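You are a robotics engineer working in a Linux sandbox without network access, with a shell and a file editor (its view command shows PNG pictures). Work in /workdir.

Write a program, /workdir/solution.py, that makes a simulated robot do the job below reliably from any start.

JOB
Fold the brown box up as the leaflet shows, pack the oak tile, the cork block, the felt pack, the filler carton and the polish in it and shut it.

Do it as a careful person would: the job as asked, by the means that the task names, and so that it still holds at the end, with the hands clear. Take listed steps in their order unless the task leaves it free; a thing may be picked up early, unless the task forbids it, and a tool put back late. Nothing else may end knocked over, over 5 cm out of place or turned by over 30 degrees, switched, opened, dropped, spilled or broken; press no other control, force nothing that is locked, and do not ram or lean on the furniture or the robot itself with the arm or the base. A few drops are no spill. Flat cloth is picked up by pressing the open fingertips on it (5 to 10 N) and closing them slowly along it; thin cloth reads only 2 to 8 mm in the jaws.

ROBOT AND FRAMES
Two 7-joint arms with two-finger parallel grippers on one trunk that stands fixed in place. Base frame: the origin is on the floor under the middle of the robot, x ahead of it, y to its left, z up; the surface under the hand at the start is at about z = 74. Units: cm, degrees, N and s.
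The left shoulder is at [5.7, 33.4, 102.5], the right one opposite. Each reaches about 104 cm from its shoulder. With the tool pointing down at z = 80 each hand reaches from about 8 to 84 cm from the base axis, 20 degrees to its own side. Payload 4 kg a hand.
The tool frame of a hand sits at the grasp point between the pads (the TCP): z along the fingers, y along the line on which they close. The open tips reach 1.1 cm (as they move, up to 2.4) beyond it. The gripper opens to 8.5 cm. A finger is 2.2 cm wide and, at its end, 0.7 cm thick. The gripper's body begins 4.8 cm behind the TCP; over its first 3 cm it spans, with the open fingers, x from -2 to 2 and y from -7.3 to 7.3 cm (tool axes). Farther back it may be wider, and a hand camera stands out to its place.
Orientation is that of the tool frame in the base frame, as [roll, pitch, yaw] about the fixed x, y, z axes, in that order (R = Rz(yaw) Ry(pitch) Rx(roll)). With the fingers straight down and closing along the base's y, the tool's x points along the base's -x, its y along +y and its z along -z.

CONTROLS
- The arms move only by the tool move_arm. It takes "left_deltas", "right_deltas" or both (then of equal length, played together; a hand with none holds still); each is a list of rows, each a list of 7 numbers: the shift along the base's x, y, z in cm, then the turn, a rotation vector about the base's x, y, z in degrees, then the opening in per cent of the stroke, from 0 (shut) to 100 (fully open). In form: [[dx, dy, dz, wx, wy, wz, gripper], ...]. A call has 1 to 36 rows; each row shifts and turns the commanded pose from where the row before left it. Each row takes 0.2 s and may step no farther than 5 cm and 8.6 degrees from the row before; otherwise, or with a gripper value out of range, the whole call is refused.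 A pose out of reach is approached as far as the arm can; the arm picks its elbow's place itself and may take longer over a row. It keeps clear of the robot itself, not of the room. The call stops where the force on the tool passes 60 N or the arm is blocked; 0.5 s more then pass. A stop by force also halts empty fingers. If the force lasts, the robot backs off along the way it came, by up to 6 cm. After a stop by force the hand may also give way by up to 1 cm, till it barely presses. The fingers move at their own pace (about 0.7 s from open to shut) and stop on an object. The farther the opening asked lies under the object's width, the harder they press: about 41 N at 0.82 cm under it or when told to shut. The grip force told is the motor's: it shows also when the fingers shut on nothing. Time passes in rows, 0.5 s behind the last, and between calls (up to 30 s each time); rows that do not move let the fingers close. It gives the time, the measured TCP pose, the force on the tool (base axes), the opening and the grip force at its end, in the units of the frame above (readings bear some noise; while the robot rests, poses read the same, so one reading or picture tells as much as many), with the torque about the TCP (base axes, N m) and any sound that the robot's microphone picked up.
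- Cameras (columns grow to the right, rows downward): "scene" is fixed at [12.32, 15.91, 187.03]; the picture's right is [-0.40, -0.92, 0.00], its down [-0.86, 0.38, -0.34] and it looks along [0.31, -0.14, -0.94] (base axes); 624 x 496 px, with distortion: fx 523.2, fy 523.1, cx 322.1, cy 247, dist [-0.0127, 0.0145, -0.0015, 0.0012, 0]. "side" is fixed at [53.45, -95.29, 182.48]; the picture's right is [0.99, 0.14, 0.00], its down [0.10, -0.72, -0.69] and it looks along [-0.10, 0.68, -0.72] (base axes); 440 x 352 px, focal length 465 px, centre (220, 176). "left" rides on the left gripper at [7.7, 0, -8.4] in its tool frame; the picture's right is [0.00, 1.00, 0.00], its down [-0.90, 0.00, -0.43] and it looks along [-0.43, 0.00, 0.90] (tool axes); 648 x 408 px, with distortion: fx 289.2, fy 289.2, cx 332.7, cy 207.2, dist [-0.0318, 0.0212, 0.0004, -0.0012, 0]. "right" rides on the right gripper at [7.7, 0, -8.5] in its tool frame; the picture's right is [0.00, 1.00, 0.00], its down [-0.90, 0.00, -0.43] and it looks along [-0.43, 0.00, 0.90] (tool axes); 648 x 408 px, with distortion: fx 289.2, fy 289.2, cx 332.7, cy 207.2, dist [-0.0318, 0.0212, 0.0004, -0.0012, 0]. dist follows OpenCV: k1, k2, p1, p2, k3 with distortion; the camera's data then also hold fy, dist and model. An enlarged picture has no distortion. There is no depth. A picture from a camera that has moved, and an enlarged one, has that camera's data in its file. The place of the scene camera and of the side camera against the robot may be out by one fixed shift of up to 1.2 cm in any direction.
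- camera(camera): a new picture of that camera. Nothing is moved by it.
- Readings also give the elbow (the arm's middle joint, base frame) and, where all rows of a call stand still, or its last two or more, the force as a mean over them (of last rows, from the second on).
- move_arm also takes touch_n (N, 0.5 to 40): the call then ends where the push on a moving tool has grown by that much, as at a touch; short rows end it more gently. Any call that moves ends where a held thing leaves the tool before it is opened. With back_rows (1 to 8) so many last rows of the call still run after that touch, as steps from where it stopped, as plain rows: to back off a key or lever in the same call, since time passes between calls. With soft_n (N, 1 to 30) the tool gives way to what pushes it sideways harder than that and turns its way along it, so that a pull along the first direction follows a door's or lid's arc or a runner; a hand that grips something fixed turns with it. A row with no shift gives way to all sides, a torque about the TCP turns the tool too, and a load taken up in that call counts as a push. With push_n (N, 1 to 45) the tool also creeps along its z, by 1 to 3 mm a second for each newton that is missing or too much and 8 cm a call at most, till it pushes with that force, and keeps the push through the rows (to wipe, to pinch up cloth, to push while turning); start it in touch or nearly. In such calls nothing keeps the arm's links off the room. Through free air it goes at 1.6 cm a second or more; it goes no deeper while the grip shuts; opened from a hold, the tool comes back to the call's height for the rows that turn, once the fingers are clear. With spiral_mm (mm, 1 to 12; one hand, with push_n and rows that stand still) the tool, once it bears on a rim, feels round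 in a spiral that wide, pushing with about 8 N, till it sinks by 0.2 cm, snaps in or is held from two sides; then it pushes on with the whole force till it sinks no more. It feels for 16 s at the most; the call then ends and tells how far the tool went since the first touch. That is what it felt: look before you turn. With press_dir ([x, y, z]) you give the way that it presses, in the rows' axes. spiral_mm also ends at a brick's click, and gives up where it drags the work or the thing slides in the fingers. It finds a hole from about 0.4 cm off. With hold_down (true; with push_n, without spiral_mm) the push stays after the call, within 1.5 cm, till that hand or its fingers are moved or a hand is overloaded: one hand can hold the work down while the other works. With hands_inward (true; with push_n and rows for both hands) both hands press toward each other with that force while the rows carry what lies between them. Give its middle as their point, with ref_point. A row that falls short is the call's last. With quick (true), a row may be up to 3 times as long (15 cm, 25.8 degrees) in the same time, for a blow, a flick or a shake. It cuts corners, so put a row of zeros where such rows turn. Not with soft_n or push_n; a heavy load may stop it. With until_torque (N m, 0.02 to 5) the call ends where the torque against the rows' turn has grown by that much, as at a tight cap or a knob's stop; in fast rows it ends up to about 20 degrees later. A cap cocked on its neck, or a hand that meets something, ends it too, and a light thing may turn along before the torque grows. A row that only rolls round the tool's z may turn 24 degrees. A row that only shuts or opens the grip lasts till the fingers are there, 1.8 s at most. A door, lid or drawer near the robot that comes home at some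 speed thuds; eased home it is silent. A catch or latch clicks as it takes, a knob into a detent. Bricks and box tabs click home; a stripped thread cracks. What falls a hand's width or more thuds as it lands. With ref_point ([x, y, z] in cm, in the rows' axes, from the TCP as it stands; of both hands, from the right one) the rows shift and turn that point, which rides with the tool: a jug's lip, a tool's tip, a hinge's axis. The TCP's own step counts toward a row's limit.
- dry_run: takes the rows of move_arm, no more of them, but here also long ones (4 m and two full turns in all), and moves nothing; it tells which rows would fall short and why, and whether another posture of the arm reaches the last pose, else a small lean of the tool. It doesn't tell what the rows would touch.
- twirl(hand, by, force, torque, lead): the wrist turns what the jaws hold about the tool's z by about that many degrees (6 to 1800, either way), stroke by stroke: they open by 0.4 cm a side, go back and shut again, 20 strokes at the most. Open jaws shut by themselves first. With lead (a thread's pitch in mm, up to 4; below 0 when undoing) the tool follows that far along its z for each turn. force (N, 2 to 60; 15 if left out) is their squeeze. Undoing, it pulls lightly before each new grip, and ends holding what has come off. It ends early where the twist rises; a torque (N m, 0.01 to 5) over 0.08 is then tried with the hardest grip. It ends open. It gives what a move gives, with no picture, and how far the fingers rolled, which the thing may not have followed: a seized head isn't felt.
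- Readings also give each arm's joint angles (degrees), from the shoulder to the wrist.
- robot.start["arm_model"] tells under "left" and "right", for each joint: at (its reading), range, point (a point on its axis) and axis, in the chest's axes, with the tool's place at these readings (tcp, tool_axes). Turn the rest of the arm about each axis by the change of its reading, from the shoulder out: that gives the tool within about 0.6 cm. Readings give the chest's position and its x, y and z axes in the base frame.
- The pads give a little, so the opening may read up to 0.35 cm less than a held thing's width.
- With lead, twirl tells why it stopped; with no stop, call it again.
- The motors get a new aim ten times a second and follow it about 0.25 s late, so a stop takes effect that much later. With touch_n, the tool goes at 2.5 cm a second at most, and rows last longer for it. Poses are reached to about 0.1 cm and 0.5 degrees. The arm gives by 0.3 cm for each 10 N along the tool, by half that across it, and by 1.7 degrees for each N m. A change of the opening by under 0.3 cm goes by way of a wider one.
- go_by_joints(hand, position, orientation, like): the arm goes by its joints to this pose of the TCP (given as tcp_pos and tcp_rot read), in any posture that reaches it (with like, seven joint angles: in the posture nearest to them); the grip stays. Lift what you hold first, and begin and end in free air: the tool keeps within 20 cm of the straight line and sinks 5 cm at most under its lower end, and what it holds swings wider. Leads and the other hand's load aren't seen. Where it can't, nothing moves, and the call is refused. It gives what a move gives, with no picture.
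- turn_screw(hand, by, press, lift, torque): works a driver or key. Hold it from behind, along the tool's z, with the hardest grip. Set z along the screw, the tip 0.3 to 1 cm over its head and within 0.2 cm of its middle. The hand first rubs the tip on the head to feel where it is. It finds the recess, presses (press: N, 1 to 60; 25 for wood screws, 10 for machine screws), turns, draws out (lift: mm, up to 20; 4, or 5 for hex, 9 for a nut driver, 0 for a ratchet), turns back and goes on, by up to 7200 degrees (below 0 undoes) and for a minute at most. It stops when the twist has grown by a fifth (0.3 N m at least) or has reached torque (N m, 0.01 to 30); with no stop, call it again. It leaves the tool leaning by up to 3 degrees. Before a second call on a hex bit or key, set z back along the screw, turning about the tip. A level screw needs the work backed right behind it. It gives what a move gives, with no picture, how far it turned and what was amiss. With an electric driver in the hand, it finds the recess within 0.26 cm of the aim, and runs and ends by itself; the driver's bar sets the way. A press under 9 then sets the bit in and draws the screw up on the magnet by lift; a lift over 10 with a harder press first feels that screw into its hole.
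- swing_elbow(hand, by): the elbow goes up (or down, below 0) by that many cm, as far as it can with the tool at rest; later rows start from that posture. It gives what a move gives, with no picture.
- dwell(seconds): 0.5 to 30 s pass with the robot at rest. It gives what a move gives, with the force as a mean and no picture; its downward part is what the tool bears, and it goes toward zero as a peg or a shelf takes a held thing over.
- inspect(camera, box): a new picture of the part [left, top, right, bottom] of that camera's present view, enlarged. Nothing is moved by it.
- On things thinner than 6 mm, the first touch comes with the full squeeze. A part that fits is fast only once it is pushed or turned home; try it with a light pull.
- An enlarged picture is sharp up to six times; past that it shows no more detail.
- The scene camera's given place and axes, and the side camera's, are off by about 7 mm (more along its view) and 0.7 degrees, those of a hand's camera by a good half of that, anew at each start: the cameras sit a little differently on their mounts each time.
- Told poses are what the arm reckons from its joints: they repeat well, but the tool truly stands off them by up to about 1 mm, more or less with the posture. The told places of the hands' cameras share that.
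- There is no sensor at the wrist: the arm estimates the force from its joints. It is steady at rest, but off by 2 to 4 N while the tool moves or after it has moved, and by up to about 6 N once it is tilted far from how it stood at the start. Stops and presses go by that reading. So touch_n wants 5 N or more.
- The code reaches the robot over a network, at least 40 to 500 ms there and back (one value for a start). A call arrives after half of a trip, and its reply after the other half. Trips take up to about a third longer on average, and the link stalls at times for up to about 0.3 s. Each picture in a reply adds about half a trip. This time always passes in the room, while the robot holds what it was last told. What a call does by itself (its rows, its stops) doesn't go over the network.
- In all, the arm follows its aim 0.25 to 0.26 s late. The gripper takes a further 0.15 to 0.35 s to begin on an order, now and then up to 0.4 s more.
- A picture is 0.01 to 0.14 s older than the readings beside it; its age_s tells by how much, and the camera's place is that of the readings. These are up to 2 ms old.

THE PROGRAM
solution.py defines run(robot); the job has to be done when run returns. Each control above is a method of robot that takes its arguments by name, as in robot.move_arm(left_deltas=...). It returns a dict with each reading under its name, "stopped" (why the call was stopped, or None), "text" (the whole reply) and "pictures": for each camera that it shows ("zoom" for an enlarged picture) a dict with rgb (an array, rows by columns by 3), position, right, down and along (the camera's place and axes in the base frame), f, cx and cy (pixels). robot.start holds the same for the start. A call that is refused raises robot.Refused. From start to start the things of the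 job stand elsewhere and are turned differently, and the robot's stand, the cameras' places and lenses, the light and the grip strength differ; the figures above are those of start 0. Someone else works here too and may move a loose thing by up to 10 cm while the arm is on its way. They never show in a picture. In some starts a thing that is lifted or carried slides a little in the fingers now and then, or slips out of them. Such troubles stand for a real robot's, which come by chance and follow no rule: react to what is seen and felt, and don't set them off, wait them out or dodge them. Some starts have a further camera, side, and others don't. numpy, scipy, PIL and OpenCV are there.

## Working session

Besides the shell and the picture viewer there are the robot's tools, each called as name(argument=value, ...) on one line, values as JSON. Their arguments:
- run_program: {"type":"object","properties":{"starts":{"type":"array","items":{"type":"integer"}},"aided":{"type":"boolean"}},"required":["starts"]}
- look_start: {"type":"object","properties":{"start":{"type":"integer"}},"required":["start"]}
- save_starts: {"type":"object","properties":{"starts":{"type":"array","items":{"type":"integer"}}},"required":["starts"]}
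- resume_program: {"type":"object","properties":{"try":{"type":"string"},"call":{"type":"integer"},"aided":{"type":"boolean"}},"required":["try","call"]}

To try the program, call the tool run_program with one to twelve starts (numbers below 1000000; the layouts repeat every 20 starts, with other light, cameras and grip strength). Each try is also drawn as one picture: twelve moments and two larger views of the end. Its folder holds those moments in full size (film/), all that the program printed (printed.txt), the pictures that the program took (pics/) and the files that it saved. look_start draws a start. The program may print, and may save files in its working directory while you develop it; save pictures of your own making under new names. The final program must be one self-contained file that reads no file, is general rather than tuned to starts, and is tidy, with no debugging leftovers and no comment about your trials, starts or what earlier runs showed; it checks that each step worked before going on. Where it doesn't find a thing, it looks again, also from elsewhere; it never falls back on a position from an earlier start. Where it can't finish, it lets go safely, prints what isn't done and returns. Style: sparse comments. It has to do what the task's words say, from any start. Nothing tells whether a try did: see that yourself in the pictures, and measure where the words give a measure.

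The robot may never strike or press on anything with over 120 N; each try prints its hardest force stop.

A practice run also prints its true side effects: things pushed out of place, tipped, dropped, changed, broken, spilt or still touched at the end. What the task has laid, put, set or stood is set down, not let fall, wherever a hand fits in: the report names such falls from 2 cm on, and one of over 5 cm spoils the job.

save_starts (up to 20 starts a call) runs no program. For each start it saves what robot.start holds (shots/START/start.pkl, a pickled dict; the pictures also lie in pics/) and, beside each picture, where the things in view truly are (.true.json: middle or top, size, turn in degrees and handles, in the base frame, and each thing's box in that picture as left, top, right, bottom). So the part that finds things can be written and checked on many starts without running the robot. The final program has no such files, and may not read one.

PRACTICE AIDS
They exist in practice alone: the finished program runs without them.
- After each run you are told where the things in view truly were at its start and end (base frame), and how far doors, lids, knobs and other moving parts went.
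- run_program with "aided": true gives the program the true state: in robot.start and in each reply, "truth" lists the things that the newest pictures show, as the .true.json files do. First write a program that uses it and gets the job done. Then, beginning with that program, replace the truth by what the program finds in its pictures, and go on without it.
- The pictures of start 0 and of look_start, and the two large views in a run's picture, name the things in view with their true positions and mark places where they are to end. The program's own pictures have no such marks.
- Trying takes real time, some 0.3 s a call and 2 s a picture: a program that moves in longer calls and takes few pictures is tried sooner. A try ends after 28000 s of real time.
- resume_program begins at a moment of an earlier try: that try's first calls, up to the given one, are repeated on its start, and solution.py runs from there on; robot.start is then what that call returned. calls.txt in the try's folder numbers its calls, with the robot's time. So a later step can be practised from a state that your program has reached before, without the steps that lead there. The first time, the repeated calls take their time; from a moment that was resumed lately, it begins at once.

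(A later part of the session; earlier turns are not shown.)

View /workdir/my/m.png

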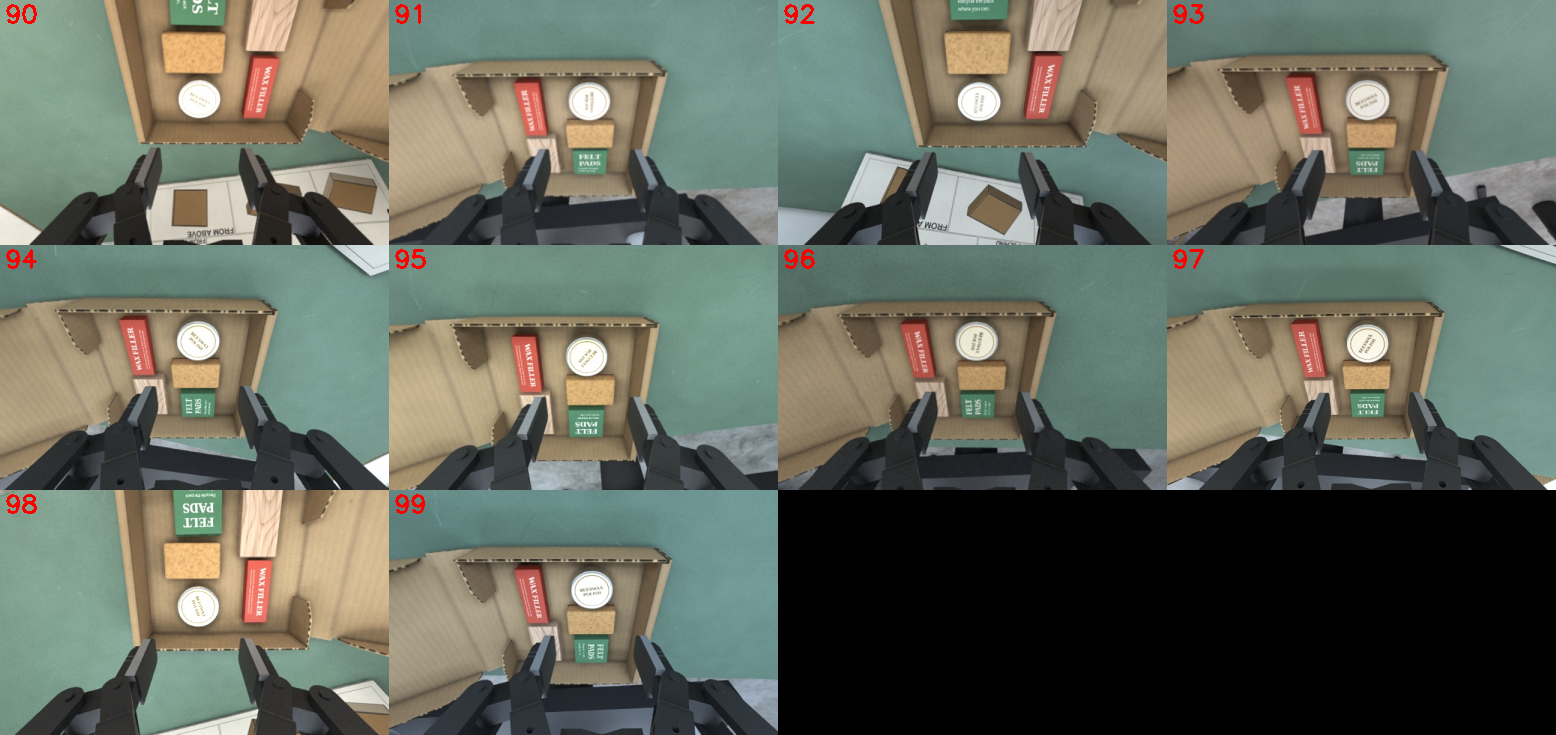

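View /workdir/runs/071_start93/film.png

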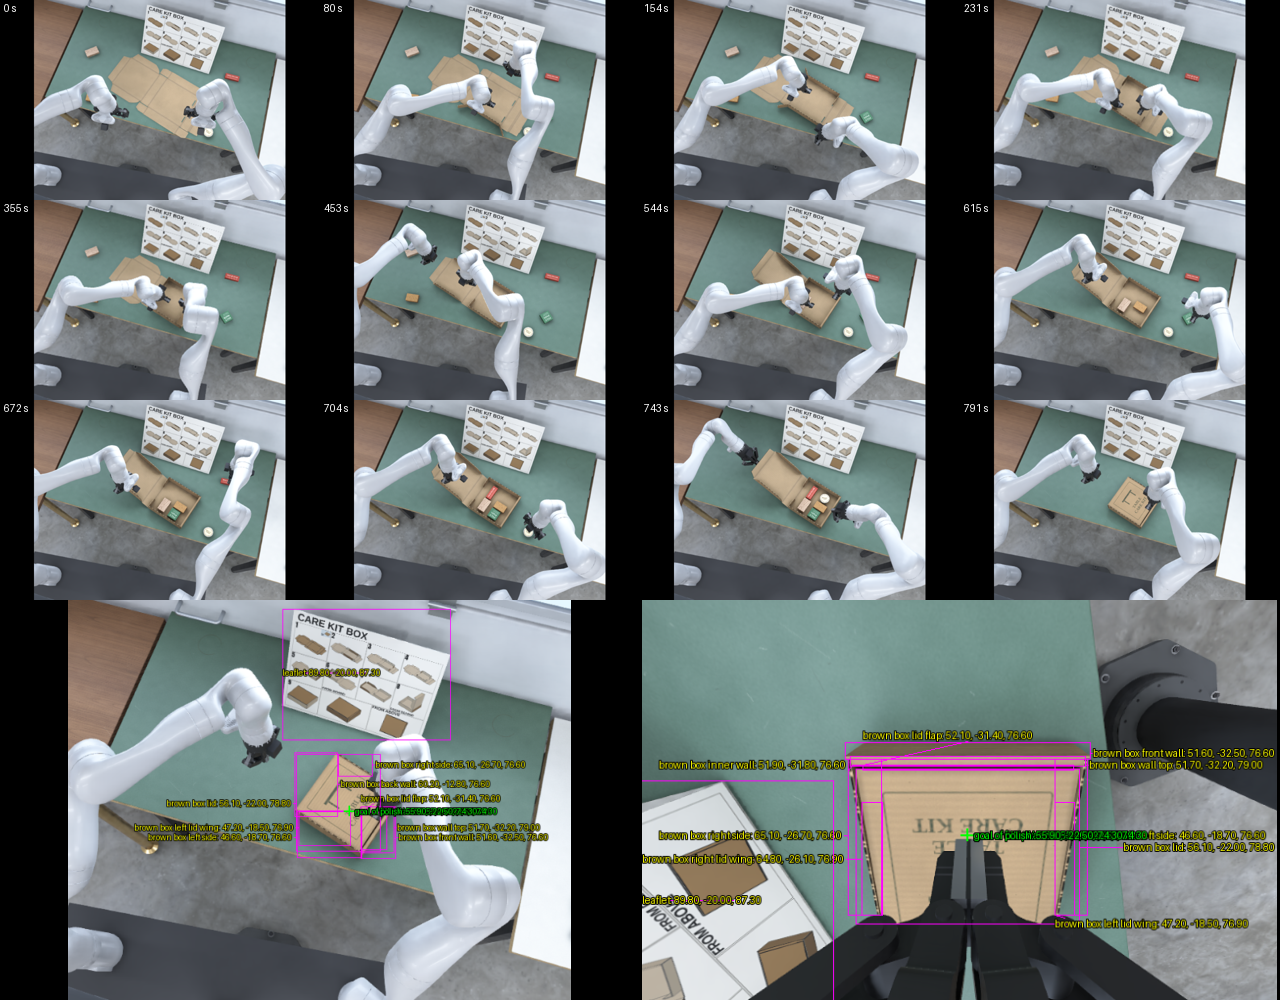

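run_program(starts=[100,101,102,103,104,105,106,107,108,109])

```text
start 100: the program ran to its end; ended at 696 s after 388 calls; force stops 0; side effects: none; picture: runs/072_start100/film.png
truly, at the start (base frame, cm): brown box middle [49.1, 3.0, 74.1], turned -19.0 degrees; oak tile middle [72.7, 48.7, 74.9], turned 90.0 degrees; brown box inside top [49.2, 3.2, 74.3], turned -19.0 degrees; cork block middle [42.5, 42.2, 74.9], turned 64.0 degrees; felt pack middle [41.7, -38.6, 74.9], turned -134.0 degrees; filler carton middle [40.6, -24.7, 74.8], turned -48.0 degrees; polish middle [30.2, -24.5, 74.9], turned 159.0 degrees; brown box back wall middle [53.4, 15.4, 74.1], turned to -0.0 degrees (shut 90.0, open 0.0); brown box left back ear middle [41.4, 19.4, 74.1], turned to 0.0 degrees (shut 90.0, open 0.0); brown box lid middle [57.4, 27.4, 74.1], turned to 0.0 degrees (shut 90.0, open 0.0); brown box left lid wing middle [46.5, 31.4, 74.1], turned to 0.0 degrees (shut 90.0, open 0.0); brown box right back ear middle [65.3, 11.3, 74.1], turned to 0.0 degrees (shut 90.0, open 0.0); brown box left side middle [37.2, 7.1, 74.1], turned to 0.0 degrees (shut 90.0, open 0.0); brown box right lid wing middle [68.6, 23.9, 74.1], turned to 0.0 degrees (shut 90.0, open 0.0); brown box inner wall middle [43.1, -14.6, 74.1], turned to 0.0 degrees (shut 90.0, open 0.0); brown box right front ear middle [56.8, -13.6, 74.1], turned to -0.0 degrees (shut 90.0, open 0.0)
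truly, at the end (base frame, cm): brown box inside top [49.1, 3.0, 74.3], turned -19.0 degrees; brown box wall top middle [45.7, -7.0, 79.0], turned to 93.2 degrees (shut 90.0, open 0.0); brown box lid flap middle [46.0, -6.2, 76.7], turned to 86.2 degrees (shut 90.0, open 0.0); brown box front wall middle [45.6, -7.3, 76.6], turned to 89.4 degrees (shut 90.0, open 0.0); brown box inner wall middle [45.8, -6.6, 76.6], turned to 86.0 degrees (shut 90.0, open 0.0); brown box lid middle [49.2, 3.5, 78.9], turned to 93.5 degrees (shut 90.0, open 0.0); brown box right lid wing middle [58.2, 0.2, 76.9], turned to 94.2 degrees (shut 90.0, open 0.0); brown box right side middle [58.6, -0.4, 76.6], turned to 90.4 degrees (shut 90.0, open 0.0); brown box back wall middle [52.4, 13.0, 76.6], turned to 87.5 degrees (shut 90.0, open 0.0); brown box left lid wing middle [40.0, 6.3, 76.9], turned to 92.6 degrees (shut 90.0, open 0.0); brown box left side middle [39.4, 6.1, 76.6], turned to 90.5 degrees (shut 90.0, open 0.0); leaflet middle [79.0, -4.9, 87.3], turned -102.0 degrees
truly, parts that move: brown box back wall turns from 90 (shut) to 0 (open) degrees: -0 at the start, -0.2 to 90.6 on the way, 87.5 at the end; brown box left back ear turns from 90 (shut) to 0 (open) degrees: 0 at the start, -76 to 164.2 on the way, 92.9 at the end; brown box lid turns from 90 (shut) to 0 (open) degrees: 0 at the start, -1.6 to 93.5 on the way, 93.5 at the end; brown box left lid wing turns from 90 (shut) to 0 (open) degrees: 0 at the start, 0 to 157.3 on the way, 92.6 at the end; brown box right back ear turns from 90 (shut) to 0 (open) degrees: 0 at the start, -75.1 to 164.3 on the way, 89.5 at the end; brown box left side turns from 90 (shut) to 0 (open) degrees: 0 at the start, 0 to 160.1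 on the way, 90.5 at the end; brown box right lid wing turns from 90 (shut) to 0 (open) degrees: 0 at the start, 0 to 160.1 on the way, 94.2 at the end; brown box inner wall turns from 90 (shut) to 0 (open) degrees: 0 at the start, -0.7 to 109.4 on the way, 86 at the end
The box is folded, packed and shut.

start 101: the program ran to its end; ended at 849 s after 436 calls; force stops 0; side effects: none; picture: runs/072_start101/film.png
truly, at the start (base frame, cm): brown box middle [55.3, -22.0, 74.1], turned -7.0 degrees; oak tile middle [73.5, 34.9, 74.9], turned 96.0 degrees; brown box inside top [55.4, -21.8, 74.3], turned -7.0 degrees; cork block middle [58.6, 29.9, 74.9], turned -173.0 degrees; felt pack middle [56.9, -53.2, 74.9], turned -126.0 degrees; filler carton middle [65.6, -56.8, 74.8], turned 85.0 degrees; polish middle [44.9, -49.2, 74.9], turned -78.0 degrees; brown box inner wall middle [53.1, -40.5, 74.1], turned to 0.0 degrees (shut 90.0, open 0.0); brown box wall top middle [53.5, -37.8, 74.1], turned to 0.0 degrees (shut 90.0, open 0.0); brown box front wall middle [53.8, -35.0, 74.1], turned to -0.0 degrees (shut 90.0, open 0.0); brown box right front ear middle [66.3, -36.6, 74.1], turned to -0.0 degrees (shut 90.0, open 0.0); brown box lid middle [58.4, 3.6, 74.1], turned to 0.0 degrees (shut 90.0, open 0.0); brown box left lid wing middle [46.8, 5.3, 74.1], turned to 0.0 degrees (shut 90.0, open 0.0); brown box left front ear middle [41.3, -33.7, 74.1], turned to -0.0 degrees (shut 90.0, open 0.0); brown box back wall middle [56.9, -8.9, 74.1], turned to -0.0 degrees (shut 90.0, open 0.0); brown box lid flap middle [59.8, 15.6, 74.1], turned to 0.0 degrees (shut 90.0, open 0.0)
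truly, at the end (base frame, cm): brown box inside top [54.9, -21.6, 74.3], turned -8.0 degrees; brown box wall top middle [53.5, -32.0, 79.0], turned to 94.0 degrees (shut 90.0, open 0.0); brown box lid flap middle [53.7, -31.2, 76.7], turned to 86.3 degrees (shut 90.0, open 0.0); brown box front wall middle [53.5, -32.3, 76.6], turned to 89.4 degrees (shut 90.0, open 0.0); brown box inner wall middle [53.6, -31.6, 76.6], turned to 85.1 degrees (shut 90.0, open 0.0); brown box lid middle [55.0, -21.0, 78.9], turned to 93.4 degrees (shut 90.0, open 0.0); brown box back wall middle [56.4, -11.1, 76.6], turned to 87.5 degrees (shut 90.0, open 0.0); brown box left lid wing middle [45.4, -20.1, 76.9], turned to 90.8 degrees (shut 90.0, open 0.0); brown box right lid wing middle [64.5, -22.6, 76.9], turned to 92.8 degrees (shut 90.0, open 0.0); brown box left side middle [44.9, -20.4, 76.6], turned to 90.4 degrees (shut 90.0, open 0.0); brown box right side middle [65.0, -23.1, 76.6], turned to 90.3 degrees (shut 90.0, open 0.0); leaflet middle [89.4, -21.2, 87.3], turned -96.0 degrees
truly, parts that move: brown box inner wall turns from 90 (shut) to 0 (open) degrees: 0 at the start, -1.6 to 109.5 on the way, 85.1 at the end; brown box wall top turns from 90 (shut) to 0 (open) degrees: 0 at the start, 0 to 98 on the way, 94 at the end; brown box front wall turns from 90 (shut) to 0 (open) degrees: -0 at the start, -0 to 90.9 on the way, 89.4 at the end; brown box right front ear turns from 90 (shut) to 0 (open) degrees: -0 at the start, -74.2 to 164.1 on the way, 89.6 at the end; brown box lid turns from 90 (shut) to 0 (open) degrees: 0 at the start, -1.6 to 93.4 on the way, 93.4 at the end; brown box left lid wing turns from 90 (shut) to 0 (open) degrees: 0 at the start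, 0 to 154.2 on the way, 90.8 at the end; brown box left front ear turns from 90 (shut) to 0 (open) degrees: -0 at the start, -73 to 165.2 on the way, 89.6 at the end; brown box back wall turns from 90 (shut) to 0 (open) degrees: -0 at the start, -0.2 to 90.6 on the way, 87.5 at the end
Could not raise the front wall: its edge has not come up
Could not pack the oak tile: the fingers have met something on their way down
The box is folded, packed and shut.

start 102: the program ran to its end; ended at 740 s after 403 calls; force stops 0; side effects: none; picture: runs/072_start102/film.png
truly, at the start (base frame, cm): brown box middle [47.2, -24.2, 74.1], turned -13.0 degrees; oak tile middle [43.1, 25.7, 74.9], turned 97.0 degrees; brown box inside top [47.2, -24.0, 74.3], turned -13.0 degrees; cork block middle [51.6, 34.6, 74.9], turned -77.0 degrees; felt pack middle [44.3, -56.7, 74.9], turned -112.0 degrees; filler carton middle [55.6, -54.3, 74.8], turned -169.0 degrees; polish middle [31.0, -56.1, 74.9], turned 108.0 degrees; brown box left lid wing middle [41.6, 3.8, 74.1], turned to 0.0 degrees (shut 90.0, open 0.0); brown box inner wall middle [43.0, -42.3, 74.1], turned to 0.0 degrees (shut 90.0, open 0.0); brown box right front ear middle [56.5, -39.9, 74.1], turned to -0.0 degrees (shut 90.0, open 0.0); brown box left back ear middle [37.8, -8.6, 74.1], turned to 0.0 degrees (shut 90.0, open 0.0); brown box wall top middle [43.6, -39.7, 74.1], turned to 0.0 degrees (shut 90.0, open 0.0); brown box front wall middle [44.2, -37.0, 74.1], turned to -0.0 degrees (shut 90.0, open 0.0); brown box lid middle [52.9, 0.9, 74.1], turned to 0.0 degrees (shut 90.0, open 0.0); brown box back wall middle [50.1, -11.4, 74.1], turned to -0.0 degrees (shut 90.0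, open 0.0); brown box lid flap middle [55.6, 12.8, 74.1], turned to 0.0 degrees (shut 90.0, open 0.0)
truly, at the end (base frame, cm): brown box wall top middle [44.4, -33.7, 79.0], turned to 94.0 degrees (shut 90.0, open 0.0); brown box lid flap middle [44.5, -32.9, 76.7], turned to 86.2 degrees (shut 90.0, open 0.0); brown box front wall middle [44.3, -34.0, 76.6], turned to 89.4 degrees (shut 90.0, open 0.0); brown box inner wall middle [44.4, -33.3, 76.6], turned to 85.2 degrees (shut 90.0, open 0.0); brown box lid middle [46.9, -23.0, 78.9], turned to 93.5 degrees (shut 90.0, open 0.0); brown box back wall middle [49.3, -13.2, 76.6], turned to 87.5 degrees (shut 90.0, open 0.0); brown box left lid wing middle [37.5, -21.0, 76.9], turned to 91.3 degrees (shut 90.0, open 0.0); brown box right lid wing middle [56.3, -25.5, 76.9], turned to 91.3 degrees (shut 90.0, open 0.0); brown box left side middle [36.9, -21.3, 76.6], turned to 90.2 degrees (shut 90.0, open 0.0); brown box right side middle [56.6, -26.0, 76.6], turned to 90.4 degrees (shut 90.0, open 0.0); leaflet middle [79.4, -28.6, 87.3], turned -102.0 degrees
truly, parts that move: brown box left lid wing turns from 90 (shut) to 0 (open) degrees: 0 at the start, 0 to 155.1 on the way, 91.3 at the end; brown box inner wall turns from 90 (shut) to 0 (open) degrees: 0 at the start, -0.9 to 108.3 on the way, 85.2 at the end; brown box right front ear turns from 90 (shut) to 0 (open) degrees: -0 at the start, -75.3 to 164.7 on the way, 89.6 at the end; brown box left back ear turns from 90 (shut) to 0 (open) degrees: 0 at the start, -74.6 to 164.6 on the way, 89.4 at the end; brown box wall top turns from 90 (shut) to 0 (open) degrees: 0 at the start, 0 to 98.2 on the way, 94 at the end; brown box front wall turns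 from 90 (shut) to 0 (open) degrees: -0 at the start, -0 to 90.8 on the way, 89.4 at the end; brown box lid turns from 90 (shut) to 0 (open) degrees: 0 at the start, -1.6 to 93.5 on the way, 93.5 at the end; brown box back wall turns from 90 (shut) to 0 (open) degrees: -0 at the start, -0.2 to 90.6 on the way, 87.5 at the end
Could not pack the oak tile: the fingers have met something on their way down
The box is folded, packed and shut.

start 103: the program ran to its end; ended at 743 s after 418 calls; force stops 0; side effects: none; picture: runs/072_start103/film.png
truly, at the start (base frame, cm): brown box middle [47.6, -5.7, 74.1], turned -17.0 degrees; oak tile middle [75.3, 39.3, 74.9], turned 30.0 degrees; brown box inside top [47.7, -5.6, 74.3], turned -17.0 degrees; cork block middle [42.1, 40.5, 74.9], turned 159.0 degrees; felt pack middle [36.0, -44.4, 74.9], turned 15.0 degrees; filler carton middle [54.7, -41.6, 74.8], turned -138.0 degrees; polish middle [34.1, -32.1, 74.9], turned -92.0 degrees; brown box right front ear middle [55.7, -22.2, 74.1], turned to -0.0 degrees (shut 90.0, open 0.0); brown box inner wall middle [42.0, -23.5, 74.1], turned to 0.0 degrees (shut 90.0, open 0.0); brown box wall top middle [42.9, -20.9, 74.1], turned to 0.0 degrees (shut 90.0, open 0.0); brown box front wall middle [43.7, -18.3, 74.1], turned to -0.0 degrees (shut 90.0, open 0.0); brown box right side middle [59.7, -9.5, 74.1], turned to 0.0 degrees (shut 90.0, open 0.0); leaflet middle [79.2, -10.8, 87.3], turned -103.0 degrees; brown box left back ear middle [39.5, 10.5, 74.1], turned to 0.0 degrees (shut 90.0, open 0.0); brown box back wall middle [51.6, 6.8, 74.1], turned to -0.0 degrees (shut 90.0, open 0.0); brown box left front ear middle [31.6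, -14.6, 74.1], turned to -0.0 degrees (shut 90.0, open 0.0)
truly, at the end (base frame, cm): brown box wall top middle [44.1, -16.2, 79.1], turned to 89.2 degrees (shut 90.0, open 0.0); brown box lid flap middle [44.4, -15.4, 76.9], turned to 86.7 degrees (shut 90.0, open 0.0); brown box inner wall middle [44.2, -15.9, 76.7], turned to 90.0 degrees (shut 90.0, open 0.0); brown box front wall middle [44.0, -16.5, 76.6], turned to 89.4 degrees (shut 90.0, open 0.0); brown box lid middle [47.5, -5.7, 79.0], turned to 92.9 degrees (shut 90.0, open 0.0); brown box back wall middle [50.5, 3.9, 76.6], turned to 87.4 degrees (shut 90.0, open 0.0); brown box right lid wing middle [56.6, -8.9, 77.0], turned to 92.0 degrees (shut 90.0, open 0.0); brown box left lid wing middle [38.2, -3.1, 77.0], turned to 92.1 degrees (shut 90.0, open 0.0); brown box right side middle [56.9, -9.4, 76.6], turned to 90.4 degrees (shut 90.0, open 0.0); brown box left side middle [37.6, -3.3, 76.6], turned to 90.5 degrees (shut 90.0, open 0.0); leaflet middle [79.2, -10.8, 87.3], turned -103.0 degrees
truly, parts that move: brown box right front ear turns from 90 (shut) to 0 (open) degrees: -0 at the start, -77 to 164.9 on the way, 89.6 at the end; brown box inner wall turns from 90 (shut) to 0 (open) degrees: 0 at the start, -1.4 to 109 on the way, 90 at the end; brown box wall top turns from 90 (shut) to 0 (open) degrees: 0 at the start, 0 to 98.4 on the way, 89.2 at the end; brown box front wall turns from 90 (shut) to 0 (open) degrees: -0 at the start, -0 to 90.7 on the way, 89.4 at the end; brown box right side turns from 90 (shut) to 0 (open) degrees: 0 at the start, 0 to 160.4 on the way, 90.4 at the end; brown box left back ear turns from 90 (shut) to 0 (open) degrees: 0 at the start, -75.3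 to 164 on the way, 89.5 at the end; brown box back wall turns from 90 (shut) to 0 (open) degrees: -0 at the start, -0.2 to 90.6 on the way, 87.4 at the end; brown box left front ear turns from 90 (shut) to 0 (open) degrees: -0 at the start, -75.3 to 165.7 on the way, 89.6 at the end
Could not pack the filler carton: it is not squarely and alone between the fingers
The box is folded, packed and shut.

start 104: the program ran to its end; ended at 676 s after 383 calls; force stops 0; side effects: none; picture: runs/072_start104/film.png
truly, at the start (base frame, cm): brown box middle [55.8, -6.0, 74.1], turned -26.0 degrees; oak tile middle [43.6, 18.3, 74.9], turned 84.0 degrees; brown box inside top [55.9, -5.9, 74.3], turned -26.0 degrees; cork block middle [53.4, 37.4, 74.9], turned 115.0 degrees; felt pack middle [45.6, -49.2, 74.9], turned -32.0 degrees; filler carton middle [54.7, -48.2, 74.8], turned -94.0 degrees; polish middle [43.9, -38.6, 74.9], turned 126.0 degrees; brown box left back ear middle [50.2, 11.2, 74.1], turned to 0.0 degrees (shut 90.0, open 0.0); brown box back wall middle [61.6, 5.8, 74.1], turned to -0.0 degrees (shut 90.0, open 0.0); brown box left lid wing middle [56.8, 22.5, 74.1], turned to 0.0 degrees (shut 90.0, open 0.0); brown box left side middle [44.5, -0.5, 74.1], turned to 0.0 degrees (shut 90.0, open 0.0); brown box lid middle [67.1, 17.1, 74.1], turned to 0.0 degrees (shut 90.0, open 0.0); brown box right back ear middle [72.9, 0.2, 74.1], turned to 0.0 degrees (shut 90.0, open 0.0); brown box inner wall middle [47.6, -22.8, 74.1], turned to 0.0 degrees (shut 90.0, open 0.0); brown box right lid wing middle [77.7, 12.3, 74.1], turned to 0.0 degrees (shut 90.0, open 0.0); brown box wall top middle [48.8, -20.3, 74.1],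 turned to 0.0 degrees (shut 90.0, open 0.0)
truly, at the end (base frame, cm): brown box inside top [55.9, -6.4, 74.3], turned -25.0 degrees; brown box wall top middle [51.5, -15.9, 79.0], turned to 94.0 degrees (shut 90.0, open 0.0); brown box lid flap middle [51.8, -15.2, 76.9], turned to 86.8 degrees (shut 90.0, open 0.0); brown box front wall middle [51.3, -16.2, 76.6], turned to 89.4 degrees (shut 90.0, open 0.0); brown box inner wall middle [51.6, -15.6, 76.6], turned to 85.1 degrees (shut 90.0, open 0.0); brown box lid middle [56.1, -5.9, 79.0], turned to 92.8 degrees (shut 90.0, open 0.0); brown box back wall middle [60.4, 3.2, 76.6], turned to 87.4 degrees (shut 90.0, open 0.0); brown box right lid wing middle [64.7, -10.2, 77.1], turned to 93.8 degrees (shut 90.0, open 0.0); brown box left lid wing middle [47.3, -2.1, 77.1], turned to 91.3 degrees (shut 90.0, open 0.0); brown box left side middle [46.7, -2.2, 76.6], turned to 90.3 degrees (shut 90.0, open 0.0); brown box right side middle [65.0, -10.8, 76.6], turned to 90.3 degrees (shut 90.0, open 0.0); leaflet middle [84.5, -16.2, 87.3], turned -96.0 degrees
truly, parts that move: brown box left back ear turns from 90 (shut) to 0 (open) degrees: 0 at the start, -75.7 to 164.1 on the way, 89.5 at the end; brown box back wall turns from 90 (shut) to 0 (open) degrees: -0 at the start, -0.2 to 90.6 on the way, 87.4 at the end; brown box left lid wing turns from 90 (shut) to 0 (open) degrees: 0 at the start, 0 to 155 on the way, 91.3 at the end; brown box left side turns from 90 (shut) to 0 (open) degrees: 0 at the start, 0 to 160 on the way, 90.3 at the end; brown box lid turns from 90 (shut) to 0 (open) degrees: 0 at the start, -1.6 to 92.8 on the way, 92.8 at the end; brown box right back ear turns from 90 (shut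) to 0 (open) degrees: 0 at the start, -76.1 to 158.6 on the way, 89.4 at the end; brown box inner wall turns from 90 (shut) to 0 (open) degrees: 0 at the start, -1.2 to 108 on the way, 85.1 at the end; brown box right lid wing turns from 90 (shut) to 0 (open) degrees: 0 at the start, 0 to 159.4 on the way, 93.8 at the end
The box is folded, packed and shut.

start 105: the program ran to its end; ended at 666 s after 380 calls; force stops 0; side effects: none; picture: runs/072_start105/film.png
truly, at the start (base frame, cm): brown box middle [40.1, -16.7, 74.1], turned -19.0 degrees; oak tile middle [71.5, 20.8, 74.9], turned 163.0 degrees; brown box inside top [40.2, -16.5, 74.3], turned -19.0 degrees; cork block middle [42.8, 38.4, 74.9], turned 48.0 degrees; felt pack middle [43.6, -49.9, 74.9], turned 147.0 degrees; filler carton middle [53.1, -53.1, 74.8], turned 173.0 degrees; polish middle [27.5, -43.5, 74.9], turned -50.0 degrees; brown box right front ear middle [47.8, -33.3, 74.1], turned to -0.0 degrees (shut 90.0, open 0.0); brown box left back ear middle [32.4, -0.3, 74.1], turned to 0.0 degrees (shut 90.0, open 0.0); brown box back wall middle [44.4, -4.3, 74.1], turned to -0.0 degrees (shut 90.0, open 0.0); brown box left lid wing middle [37.5, 11.7, 74.1], turned to 0.0 degrees (shut 90.0, open 0.0); brown box lid middle [48.4, 7.7, 74.1], turned to 0.0 degrees (shut 90.0, open 0.0); brown box inner wall middle [34.1, -34.4, 74.1], turned to 0.0 degrees (shut 90.0, open 0.0); brown box wall top middle [35.0, -31.8, 74.1], turned to 0.0 degrees (shut 90.0, open 0.0); brown box left side middle [28.2, -12.6, 74.1], turned to 0.0 degrees (shut 90.0, open 0.0); brown box front wall middle [35.9, -29.1, 74.1], turned to -0.0 degrees (shut 90.0, open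 0.0)
truly, at the end (base frame, cm): brown box inside top [39.6, -16.4, 74.3], turned -19.0 degrees; brown box wall top middle [36.1, -26.3, 79.0], turned to 93.9 degrees (shut 90.0, open 0.0); brown box lid flap middle [36.4, -25.6, 76.8], turned to 86.5 degrees (shut 90.0, open 0.0); brown box front wall middle [36.0, -26.7, 76.6], turned to 89.4 degrees (shut 90.0, open 0.0); brown box inner wall middle [36.3, -26.0, 76.6], turned to 85.2 degrees (shut 90.0, open 0.0); brown box lid middle [39.7, -15.9, 78.9], turned to 93.2 degrees (shut 90.0, open 0.0); brown box right lid wing middle [48.7, -19.3, 77.0], turned to 93.6 degrees (shut 90.0, open 0.0); brown box right side middle [49.1, -19.9, 76.6], turned to 91.2 degrees (shut 90.0, open 0.0); brown box back wall middle [43.0, -6.4, 76.6], turned to 87.5 degrees (shut 90.0, open 0.0); brown box left lid wing middle [30.6, -13.1, 77.0], turned to 92.6 degrees (shut 90.0, open 0.0); brown box left side middle [29.9, -13.3, 76.6], turned to 90.5 degrees (shut 90.0, open 0.0); leaflet middle [74.4, -22.2, 87.3], turned -98.0 degrees
truly, parts that move: brown box right front ear turns from 90 (shut) to 0 (open) degrees: -0 at the start, -76.2 to 163.6 on the way, 89.6 at the end; brown box left back ear turns from 90 (shut) to 0 (open) degrees: 0 at the start, -76.3 to 164.5 on the way, 89.5 at the end; brown box back wall turns from 90 (shut) to 0 (open) degrees: -0 at the start, -0.2 to 90.6 on the way, 87.5 at the end; brown box left lid wing turns from 90 (shut) to 0 (open) degrees: 0 at the start, 0 to 157.4 on the way, 92.6 at the end; brown box lid turns from 90 (shut) to 0 (open) degrees: 0 at the start, -1.6 to 93.2 on the way, 93.2 at the end; brown box inner wall turns from 90 (shut) to 0 (open) degrees: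 0 at the start, -1.1 to 111.5 on the way, 85.2 at the end; brown box wall top turns from 90 (shut) to 0 (open) degrees: 0 at the start, 0 to 98.6 on the way, 93.9 at the end; brown box left side turns from 90 (shut) to 0 (open) degrees: 0 at the start, 0 to 160.2 on the way, 90.5 at the end
The box is folded, packed and shut.

start 106: the program ran to its end; ended at 742 s after 419 calls; force stops 0; side effects: none; picture: runs/072_start106/film.png
truly, at the start (base frame, cm): brown box middle [56.0, 3.6, 74.1], turned -7.0 degrees; oak tile middle [70.5, 50.8, 74.9], turned 162.0 degrees; brown box inside top [56.0, 3.8, 74.3], turned -7.0 degrees; cork block middle [50.4, 53.1, 74.9], turned 1.0 degrees; felt pack middle [41.2, -23.9, 74.9], turned -175.0 degrees; filler carton middle [61.7, -33.3, 74.8], turned -79.0 degrees; polish middle [43.1, -35.5, 74.9], turned -130.0 degrees; brown box inner wall middle [53.7, -14.9, 74.1], turned to 0.0 degrees (shut 90.0, open 0.0); brown box wall top middle [54.0, -12.1, 74.1], turned to 0.0 degrees (shut 90.0, open 0.0); brown box left lid wing middle [47.8, 31.0, 74.1], turned to 0.0 degrees (shut 90.0, open 0.0); brown box lid middle [59.3, 29.2, 74.1], turned to 0.0 degrees (shut 90.0, open 0.0); brown box front wall middle [54.4, -9.4, 74.1], turned to -0.0 degrees (shut 90.0, open 0.0); brown box left front ear middle [41.8, -7.9, 74.1], turned to -0.0 degrees (shut 90.0, open 0.0); brown box lid flap middle [60.8, 41.2, 74.1], turned to 0.0 degrees (shut 90.0, open 0.0); brown box left back ear middle [45.2, 18.2, 74.1], turned to 0.0 degrees (shut 90.0, open 0.0); brown box back wall middle [57.7, 16.7, 74.1], turned to -0.0 degrees (shut 90.0, open 0.0)
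truly, at the end (base frame, cm): brown box inside top [55.6, 2.8, 74.3], turned -9.0 degrees; brown box wall top middle [54.0, -7.6, 79.0], turned to 93.3 degrees (shut 90.0, open 0.0); brown box lid flap middle [54.1, -6.8, 76.7], turned to 86.3 degrees (shut 90.0, open 0.0); brown box inner wall middle [54.0, -7.2, 76.6], turned to 85.9 degrees (shut 90.0, open 0.0); brown box front wall middle [53.9, -7.9, 76.6], turned to 89.4 degrees (shut 90.0, open 0.0); brown box lid middle [55.7, 3.3, 78.9], turned to 93.4 degrees (shut 90.0, open 0.0); brown box back wall middle [57.2, 13.3, 76.6], turned to 87.5 degrees (shut 90.0, open 0.0); brown box left lid wing middle [46.1, 4.5, 76.9], turned to 91.7 degrees (shut 90.0, open 0.0); brown box right lid wing middle [65.0, 1.5, 77.0], turned to 95.0 degrees (shut 90.0, open 0.0); brown box left side middle [45.6, 4.2, 76.6], turned to 90.5 degrees (shut 90.0, open 0.0); brown box right side middle [65.6, 1.1, 76.6], turned to 90.1 degrees (shut 90.0, open 0.0); leaflet middle [84.4, -1.2, 87.3], turned -96.0 degrees
truly, parts that move: brown box inner wall turns from 90 (shut) to 0 (open) degrees: 0 at the start, -1.2 to 108.7 on the way, 85.9 at the end; brown box wall top turns from 90 (shut) to 0 (open) degrees: 0 at the start, 0 to 98.2 on the way, 93.3 at the end; brown box left lid wing turns from 90 (shut) to 0 (open) degrees: 0 at the start, 0 to 155.6 on the way, 91.7 at the end; brown box lid turns from 90 (shut) to 0 (open) degrees: 0 at the start, -1.6 to 93.4 on the way, 93.4 at the end; brown box front wall turns from 90 (shut) to 0 (open) degrees: -0 at the start, -0 to 90.8 on the way, 89.4 at the end; brown box left front ear turns from 90 (shut) to 0 (open) degrees: -0 at the start, -76.1 to 165.2 on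 the way, 89.6 at the end; brown box lid flap turns from 90 (shut) to 0 (open) degrees: 0 at the start, 0 to 105.1 on the way, 86.3 at the end; brown box left back ear turns from 90 (shut) to 0 (open) degrees: 0 at the start, -76 to 163.8 on the way, 89.5 at the end
Could not pack the oak tile: it has slipped from the fingers
The box is folded, packed and shut.

start 107: the program ran to its end; ended at 673 s after 323 calls; force stops 0; side effects: none; picture: runs/072_start107/film.png
truly, at the start (base frame, cm): brown box middle [42.2, 1.1, 74.1], turned 11.0 degrees; oak tile middle [40.7, 58.7, 74.9], turned -40.0 degrees; brown box inside top [42.1, 1.3, 74.3], turned 11.0 degrees; cork block middle [36.5, 48.5, 74.9], turned -25.0 degrees; felt pack middle [36.1, -34.7, 74.9], turned 145.0 degrees; filler carton middle [50.4, -32.4, 74.8], turned 16.0 degrees; polish middle [26.5, -22.9, 74.9], turned 68.0 degrees; brown box right lid wing middle [48.4, 28.9, 74.1], turned to 0.0 degrees (shut 90.0, open 0.0); brown box right back ear middle [51.9, 16.4, 74.1], turned to 0.0 degrees (shut 90.0, open 0.0); brown box inner wall middle [45.8, -17.2, 74.1], turned to 0.0 degrees (shut 90.0, open 0.0); brown box lid middle [37.1, 26.3, 74.1], turned to 0.0 degrees (shut 90.0, open 0.0); brown box wall top middle [45.3, -14.5, 74.1], turned to -0.0 degrees (shut 90.0, open 0.0); brown box front wall middle [44.7, -11.8, 74.1], turned to -0.0 degrees (shut 90.0, open 0.0); brown box back wall middle [39.6, 14.0, 74.1], turned to -0.0 degrees (shut 90.0, open 0.0); brown box left front ear middle [32.4, -14.4, 74.1], turned to -0.0 degrees (shut 90.0, open 0.0); brown box right front ear middle [57.1, -9.4, 74.1], turned to -0.0 degrees (shut 90.0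, open 0.0)
truly, at the end (base frame, cm): brown box middle [41.6, 0.8, 74.2], turned 12.0 degrees; oak tile middle [40.7, 58.7, 74.9], turned -40.0 degrees; brown box inside top [41.5, 1.0, 74.3], turned 12.0 degrees; cork block middle [36.5, 48.5, 74.9], turned -25.0 degrees; felt pack middle [36.1, -34.7, 74.9], turned 145.0 degrees; filler carton middle [50.4, -32.4, 74.8], turned 16.0 degrees; polish middle [26.5, -22.9, 74.9], turned 68.0 degrees; brown box left lid wing middle [26.8, 24.3, 76.1], turned to 95.3 degrees (shut 90.0, open 0.0); brown box right back ear middle [46.7, 12.3, 76.6], turned to 92.9 degrees (shut 90.0, open 0.0); brown box back wall middle [38.8, 13.7, 74.2], turned to -0.1 degrees (shut 90.0, open 0.0); brown box lid middle [36.2, 26.0, 74.1], turned to 0.1 degrees (shut 90.0, open 0.0); brown box right lid wing middle [47.5, 28.7, 74.2], turned to 0.4 degrees (shut 90.0, open 0.0); brown box left back ear middle [32.2, 9.2, 76.6], turned to 92.7 degrees (shut 90.0, open 0.0); brown box right side middle [51.5, 2.9, 76.6], turned to 90.5 degrees (shut 90.0, open 0.0); brown box lid flap middle [33.7, 37.9, 74.2], turned to 0.3 degrees (shut 90.0, open 0.0); brown box left side middle [31.7, -1.3, 76.6], turned to 90.5 degrees (shut 90.0, open 0.0)
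truly, parts that move: brown box right lid wing turns from 90 (shut) to 0 (open) degrees: 0 at the start, 0 to 0.4 on the way, 0.4 at the end; brown box right back ear turns from 90 (shut) to 0 (open) degrees: 0 at the start, -74.7 to 163.5 on the way, 92.9 at the end; brown box inner wall turns from 90 (shut) to 0 (open) degrees: 0 at the start, -0.7 to 109 on the way, 85.5 at the end; brown box lid turns from 90 (shut) to 0 (open) degrees: 0 at the start, -0.3 to 0.1 on the way, 0.1 at the end; brown box wall top turns from 90 (shut) to 0 (open) degrees: -0 at the start, -0 to 98.3 on the way, 93.6 at the end; brown box front wall turns from 90 (shut) to 0 (open) degrees: -0 at the start, -0 to 90.8 on the way, 89.4 at the end; brown box back wall turns from 90 (shut) to 0 (open) degrees: -0 at the start, -0.1 to 0.3 on the way, -0.1 at the end; brown box left front ear turns from 90 (shut) to 0 (open) degrees: -0 at the start, -75.3 to 163.6 on the way, 89.6 at the end
Could not fold the near wing up: the near wing is bent by only 12 degrees
Could not fold the near wing up: the near wing is bent by only 6 degrees
Could not fold the near wing up: the near wing is bent by only 6 degrees
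Could not fold the near wing up: the near wing is bent by only 0 degrees
Could not fold the near wing up: the near wing is bent by only 6 degrees
Could not fold the near wing up: the near wing is bent by only 6 degrees
Could not fold the near wing up: the near wing is bent by only 12 degrees
Not done: fold the near wing up, fold the far wing up, fold the flap up, raise the back wall, pack the oak tile, pack the cork block, pack the felt pack, pack the filler carton, pack the polish, check the packing, shut the lid

start 108: the program ran to its end; ended at 772 s after 406 calls; force stops 0; side effects: none; picture: runs/072_start108/film.png
truly, at the start (base frame, cm): brown box middle [48.7, -6.7, 74.1], turned -21.0 degrees; oak tile middle [40.8, 34.7, 74.9], turned -125.0 degrees; brown box inside top [48.8, -6.5, 74.3], turned -21.0 degrees; cork block middle [61.7, 44.0, 74.9], turned 39.0 degrees; felt pack middle [48.3, -37.4, 74.9], turned 89.0 degrees; filler carton middle [60.5, -35.5, 74.8], turned 6.0 degrees; polish middle [56.9, -48.4, 74.9], turned 11.0 degrees; brown box wall top middle [42.9, -21.5, 74.1], turned to 0.0 degrees (shut 90.0, open 0.0); brown box inner wall middle [41.9, -24.0, 74.1], turned to 0.0 degrees (shut 90.0, open 0.0); brown box right front ear middle [55.6, -23.6, 74.1], turned to -0.0 degrees (shut 90.0, open 0.0); brown box front wall middle [43.9, -18.9, 74.1], turned to -0.0 degrees (shut 90.0, open 0.0); brown box left back ear middle [41.8, 10.1, 74.1], turned to 0.0 degrees (shut 90.0, open 0.0); brown box left lid wing middle [47.4, 21.9, 74.1], turned to 0.0 degrees (shut 90.0, open 0.0); brown box right side middle [60.5, -11.3, 74.1], turned to 0.0 degrees (shut 90.0, open 0.0); brown box left front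 ear middle [32.2, -14.4, 74.1], turned to -0.0 degrees (shut 90.0, open 0.0); brown box back wall middle [53.5, 5.6, 74.1], turned to -0.0 degrees (shut 90.0, open 0.0)
truly, at the end (base frame, cm): brown box wall top middle [45.0, -16.8, 79.0], turned to 94.0 degrees (shut 90.0, open 0.0); brown box lid flap middle [45.3, -16.1, 76.7], turned to 86.2 degrees (shut 90.0, open 0.0); brown box front wall middle [44.9, -17.2, 76.6], turned to 89.4 degrees (shut 90.0, open 0.0); brown box inner wall middle [45.1, -16.5, 76.6], turned to 85.2 degrees (shut 90.0, open 0.0); brown box lid middle [48.9, -6.5, 78.9], turned to 93.5 degrees (shut 90.0, open 0.0); brown box back wall middle [52.5, 2.9, 76.6], turned to 87.5 degrees (shut 90.0, open 0.0); brown box right lid wing middle [57.8, -10.2, 76.9], turned to 92.8 degrees (shut 90.0, open 0.0); brown box left lid wing middle [39.8, -3.4, 76.9], turned to 93.0 degrees (shut 90.0, open 0.0); brown box right side middle [58.1, -10.8, 76.6], turned to 90.3 degrees (shut 90.0, open 0.0); brown box left side middle [39.2, -3.6, 76.6], turned to 90.2 degrees (shut 90.0, open 0.0); leaflet middle [79.4, -11.2, 87.3], turned -96.0 degrees
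truly, parts that move: brown box wall top turns from 90 (shut) to 0 (open) degrees: 0 at the start, -1.5 to 97.9 on the way, 94 at the end; brown box inner wall turns from 90 (shut) to 0 (open) degrees: 0 at the start, -1.1 to 109.1 on the way, 85.2 at the end; brown box right front ear turns from 90 (shut) to 0 (open) degrees: -0 at the start, -76.6 to 164.3 on the way, 89.6 at the end; brown box front wall turns from 90 (shut) to 0 (open) degrees: -0 at the start, -0 to 90.9 on the way, 89.4 at the end; brown box left back ear turns from 90 (shut) to 0 (open) degrees: 0 at the start, -75.4 to 164.6 on the way, 89.4 at the end; brown box left lid wing turns from 90 (shut) to 0 (open) degrees: 0 at the start, 0 to 158 on the way, 93 at the end; brown box right side turns from 90 (shut) to 0 (open) degrees: 0 at the start, 0 to 160.3 on the way, 90.3 at the end; brown box left front ear turns from 90 (shut) to 0 (open) degrees: -0 at the start, -75.4 to 162.3 on the way, 89.6 at the end
Could not raise the front wall: its edge has not come up
The box is folded, packed and shut.

start 109: the program ran to its end; ended at 650 s after 385 calls; force stops 0; side effects: none; picture: runs/072_start109/film.png
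truly, at the start (base frame, cm): brown box middle [50.8, -6.3, 74.1], turned -15.0 degrees; oak tile middle [49.2, 44.8, 74.9], turned 105.0 degrees; brown box inside top [50.8, -6.1, 74.3], turned -15.0 degrees; cork block middle [58.2, 55.1, 74.9], turned -29.0 degrees; felt pack middle [67.5, -40.9, 74.9], turned -120.0 degrees; filler carton middle [63.6, -29.2, 74.8], turned -16.0 degrees; polish middle [42.4, -35.0, 74.9], turned 153.0 degrees; brown box front wall middle [47.3, -19.0, 74.1], turned to -0.0 degrees (shut 90.0, open 0.0); brown box wall top middle [46.6, -21.7, 74.1], turned to 0.0 degrees (shut 90.0, open 0.0); brown box inner wall middle [45.9, -24.3, 74.1], turned to 0.0 degrees (shut 90.0, open 0.0); brown box right front ear middle [59.4, -22.4, 74.1], turned to -0.0 degrees (shut 90.0, open 0.0); brown box left lid wing middle [46.4, 21.9, 74.1], turned to 0.0 degrees (shut 90.0, open 0.0); brown box left front ear middle [35.1, -15.8, 74.1], turned to -0.0 degrees (shut 90.0, open 0.0); brown box lid middle [57.5, 18.5, 74.1], turned to 0.0 degrees (shut 90.0, open 0.0); brown box right side middle [62.9, -9.6, 74.1], turned to 0.0 degrees (shut 90.0, open 0.0); brown box lid flap middle [60.7, 30.2, 74.1], turned to 0.0 degrees (shut 90.0, open 0.0)
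truly, at the end (base frame, cm): brown box wall top middle [47.8, -16.4, 79.0], turned to 91.8 degrees (shut 90.0, open 0.0); brown box lid flap middle [48.1, -15.6, 76.8], turned to 86.6 degrees (shut 90.0, open 0.0); brown box inner wall middle [47.9, -16.0, 76.6], turned to 87.4 degrees (shut 90.0, open 0.0); brown box front wall middle [47.8, -16.7, 76.6], turned to 89.4 degrees (shut 90.0, open 0.0); brown box lid middle [50.8, -5.7, 79.0], turned to 93.1 degrees (shut 90.0, open 0.0); brown box right lid wing middle [59.9, -8.6, 77.0], turned to 93.2 degrees (shut 90.0, open 0.0); brown box right side middle [60.4, -9.1, 76.6], turned to 90.2 degrees (shut 90.0, open 0.0); brown box back wall middle [53.4, 4.0, 76.6], turned to 87.5 degrees (shut 90.0, open 0.0); brown box left lid wing middle [41.4, -3.5, 77.0], turned to 92.5 degrees (shut 90.0, open 0.0); brown box left side middle [40.8, -3.7, 76.6], turned to 90.4 degrees (shut 90.0, open 0.0); leaflet middle [84.9, -3.7, 87.3], turned -98.0 degrees
truly, parts that move: brown box front wall turns from 90 (shut) to 0 (open) degrees: -0 at the start, -0 to 90.8 on the way, 89.4 at the end; brown box wall top turns from 90 (shut) to 0 (open) degrees: 0 at the start, 0 to 98 on the way, 91.8 at the end; brown box inner wall turns from 90 (shut) to 0 (open) degrees: 0 at the start, -0.6 to 109.7 on the way, 87.4 at the end; brown box right front ear turns from 90 (shut) to 0 (open) degrees: -0 at the start, -76.8 to 163.1 on the way, 89.6 at the end; brown box left lid wing turns from 90 (shut) to 0 (open) degrees: 0 at the start, 0 to 157.3 on the way, 92.5 at the end; brown box left front ear turns from 90 (shut) to 0 (open) degrees: -0 at the start, -74.9 to 165 on the way, 89.6 at the end; brown box lid turns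 from 90 (shut) to 0 (open) degrees: 0 at the start, -1.6 to 93.1 on the way, 93.1 at the end; brown box right side turns from 90 (shut) to 0 (open) degrees: 0 at the start, 0 to 160.4 on the way, 90.2 at the end
The box is folded, packed and shut.
```

```bash
cd /workdir && ls runs/071_start93 && grep -n -i "click\|thud" runs/071_start93/calls.txt | cut -c1-220 | head; sed -n 150,215p runs/071_start93/calls.txt | cut -c1-170
```

```text
calls.txt
film
film.png
pics
printed.txt
solution.py
150 305.0 s move_arm
151 306.7 s move_arm
152 308.0 s move_arm
153 311.0 s move_arm
154 314.3 s move_arm
155 318.0 s move_arm
156 319.6 s move_arm
157 319.8 s camera
158 320.1 s camera
159 320.3 s camera
160 320.6 s camera
161 324.6 s move_arm
162 326.4 s move_arm
163 326.6 s camera
164 326.8 s camera
165 327.1 s camera
166 327.3 s camera
167 332.4 s move_arm
168 334.6 s go_by_joints
169 336.9 s go_by_joints
170 337.1 s camera
171 337.4 s camera
172 337.6 s camera
173 337.9 s camera
174 341.4 s move_arm
175 343.3 s move_arm
176 344.5 s move_arm
177 345.8 s move_arm
178 347.6 s move_arm
179 348.7 s move_arm
180 350.3 s move_arm
181 351.8 s move_arm
182 353.6 s move_arm
183 355.2 s move_arm
184 356.5 s move_arm
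185 358.0 s move_arm
186 359.9 s move_arm
187 360.9 s move_arm
188 362.2 s move_arm
189 365.3 s move_arm
190 366.8 s move_arm
191 366.9 s camera
192 367.2 s camera
193 367.4 s camera
194 367.7 s camera
195 374.5 s move_arm
196 376.7 s go_by_joints
197 376.9 s camera
198 377.1 s camera
199 377.4 s camera
200 377.6 s camera
201 380.4 s move_arm
202 382.2 s move_arm
203 384.1 s move_arm
204 387.4 s move_arm
205 390.8 s move_arm
206 398.5 s dwell
207 400.2 s move_arm
208 402.4 s move_arm
209 402.6 s camera
210 402.8 s camera
211 403.1 s camera
212 403.3 s camera
213 408.8 s move_arm
214 408.9 s camera
215 409.2 s camera
```

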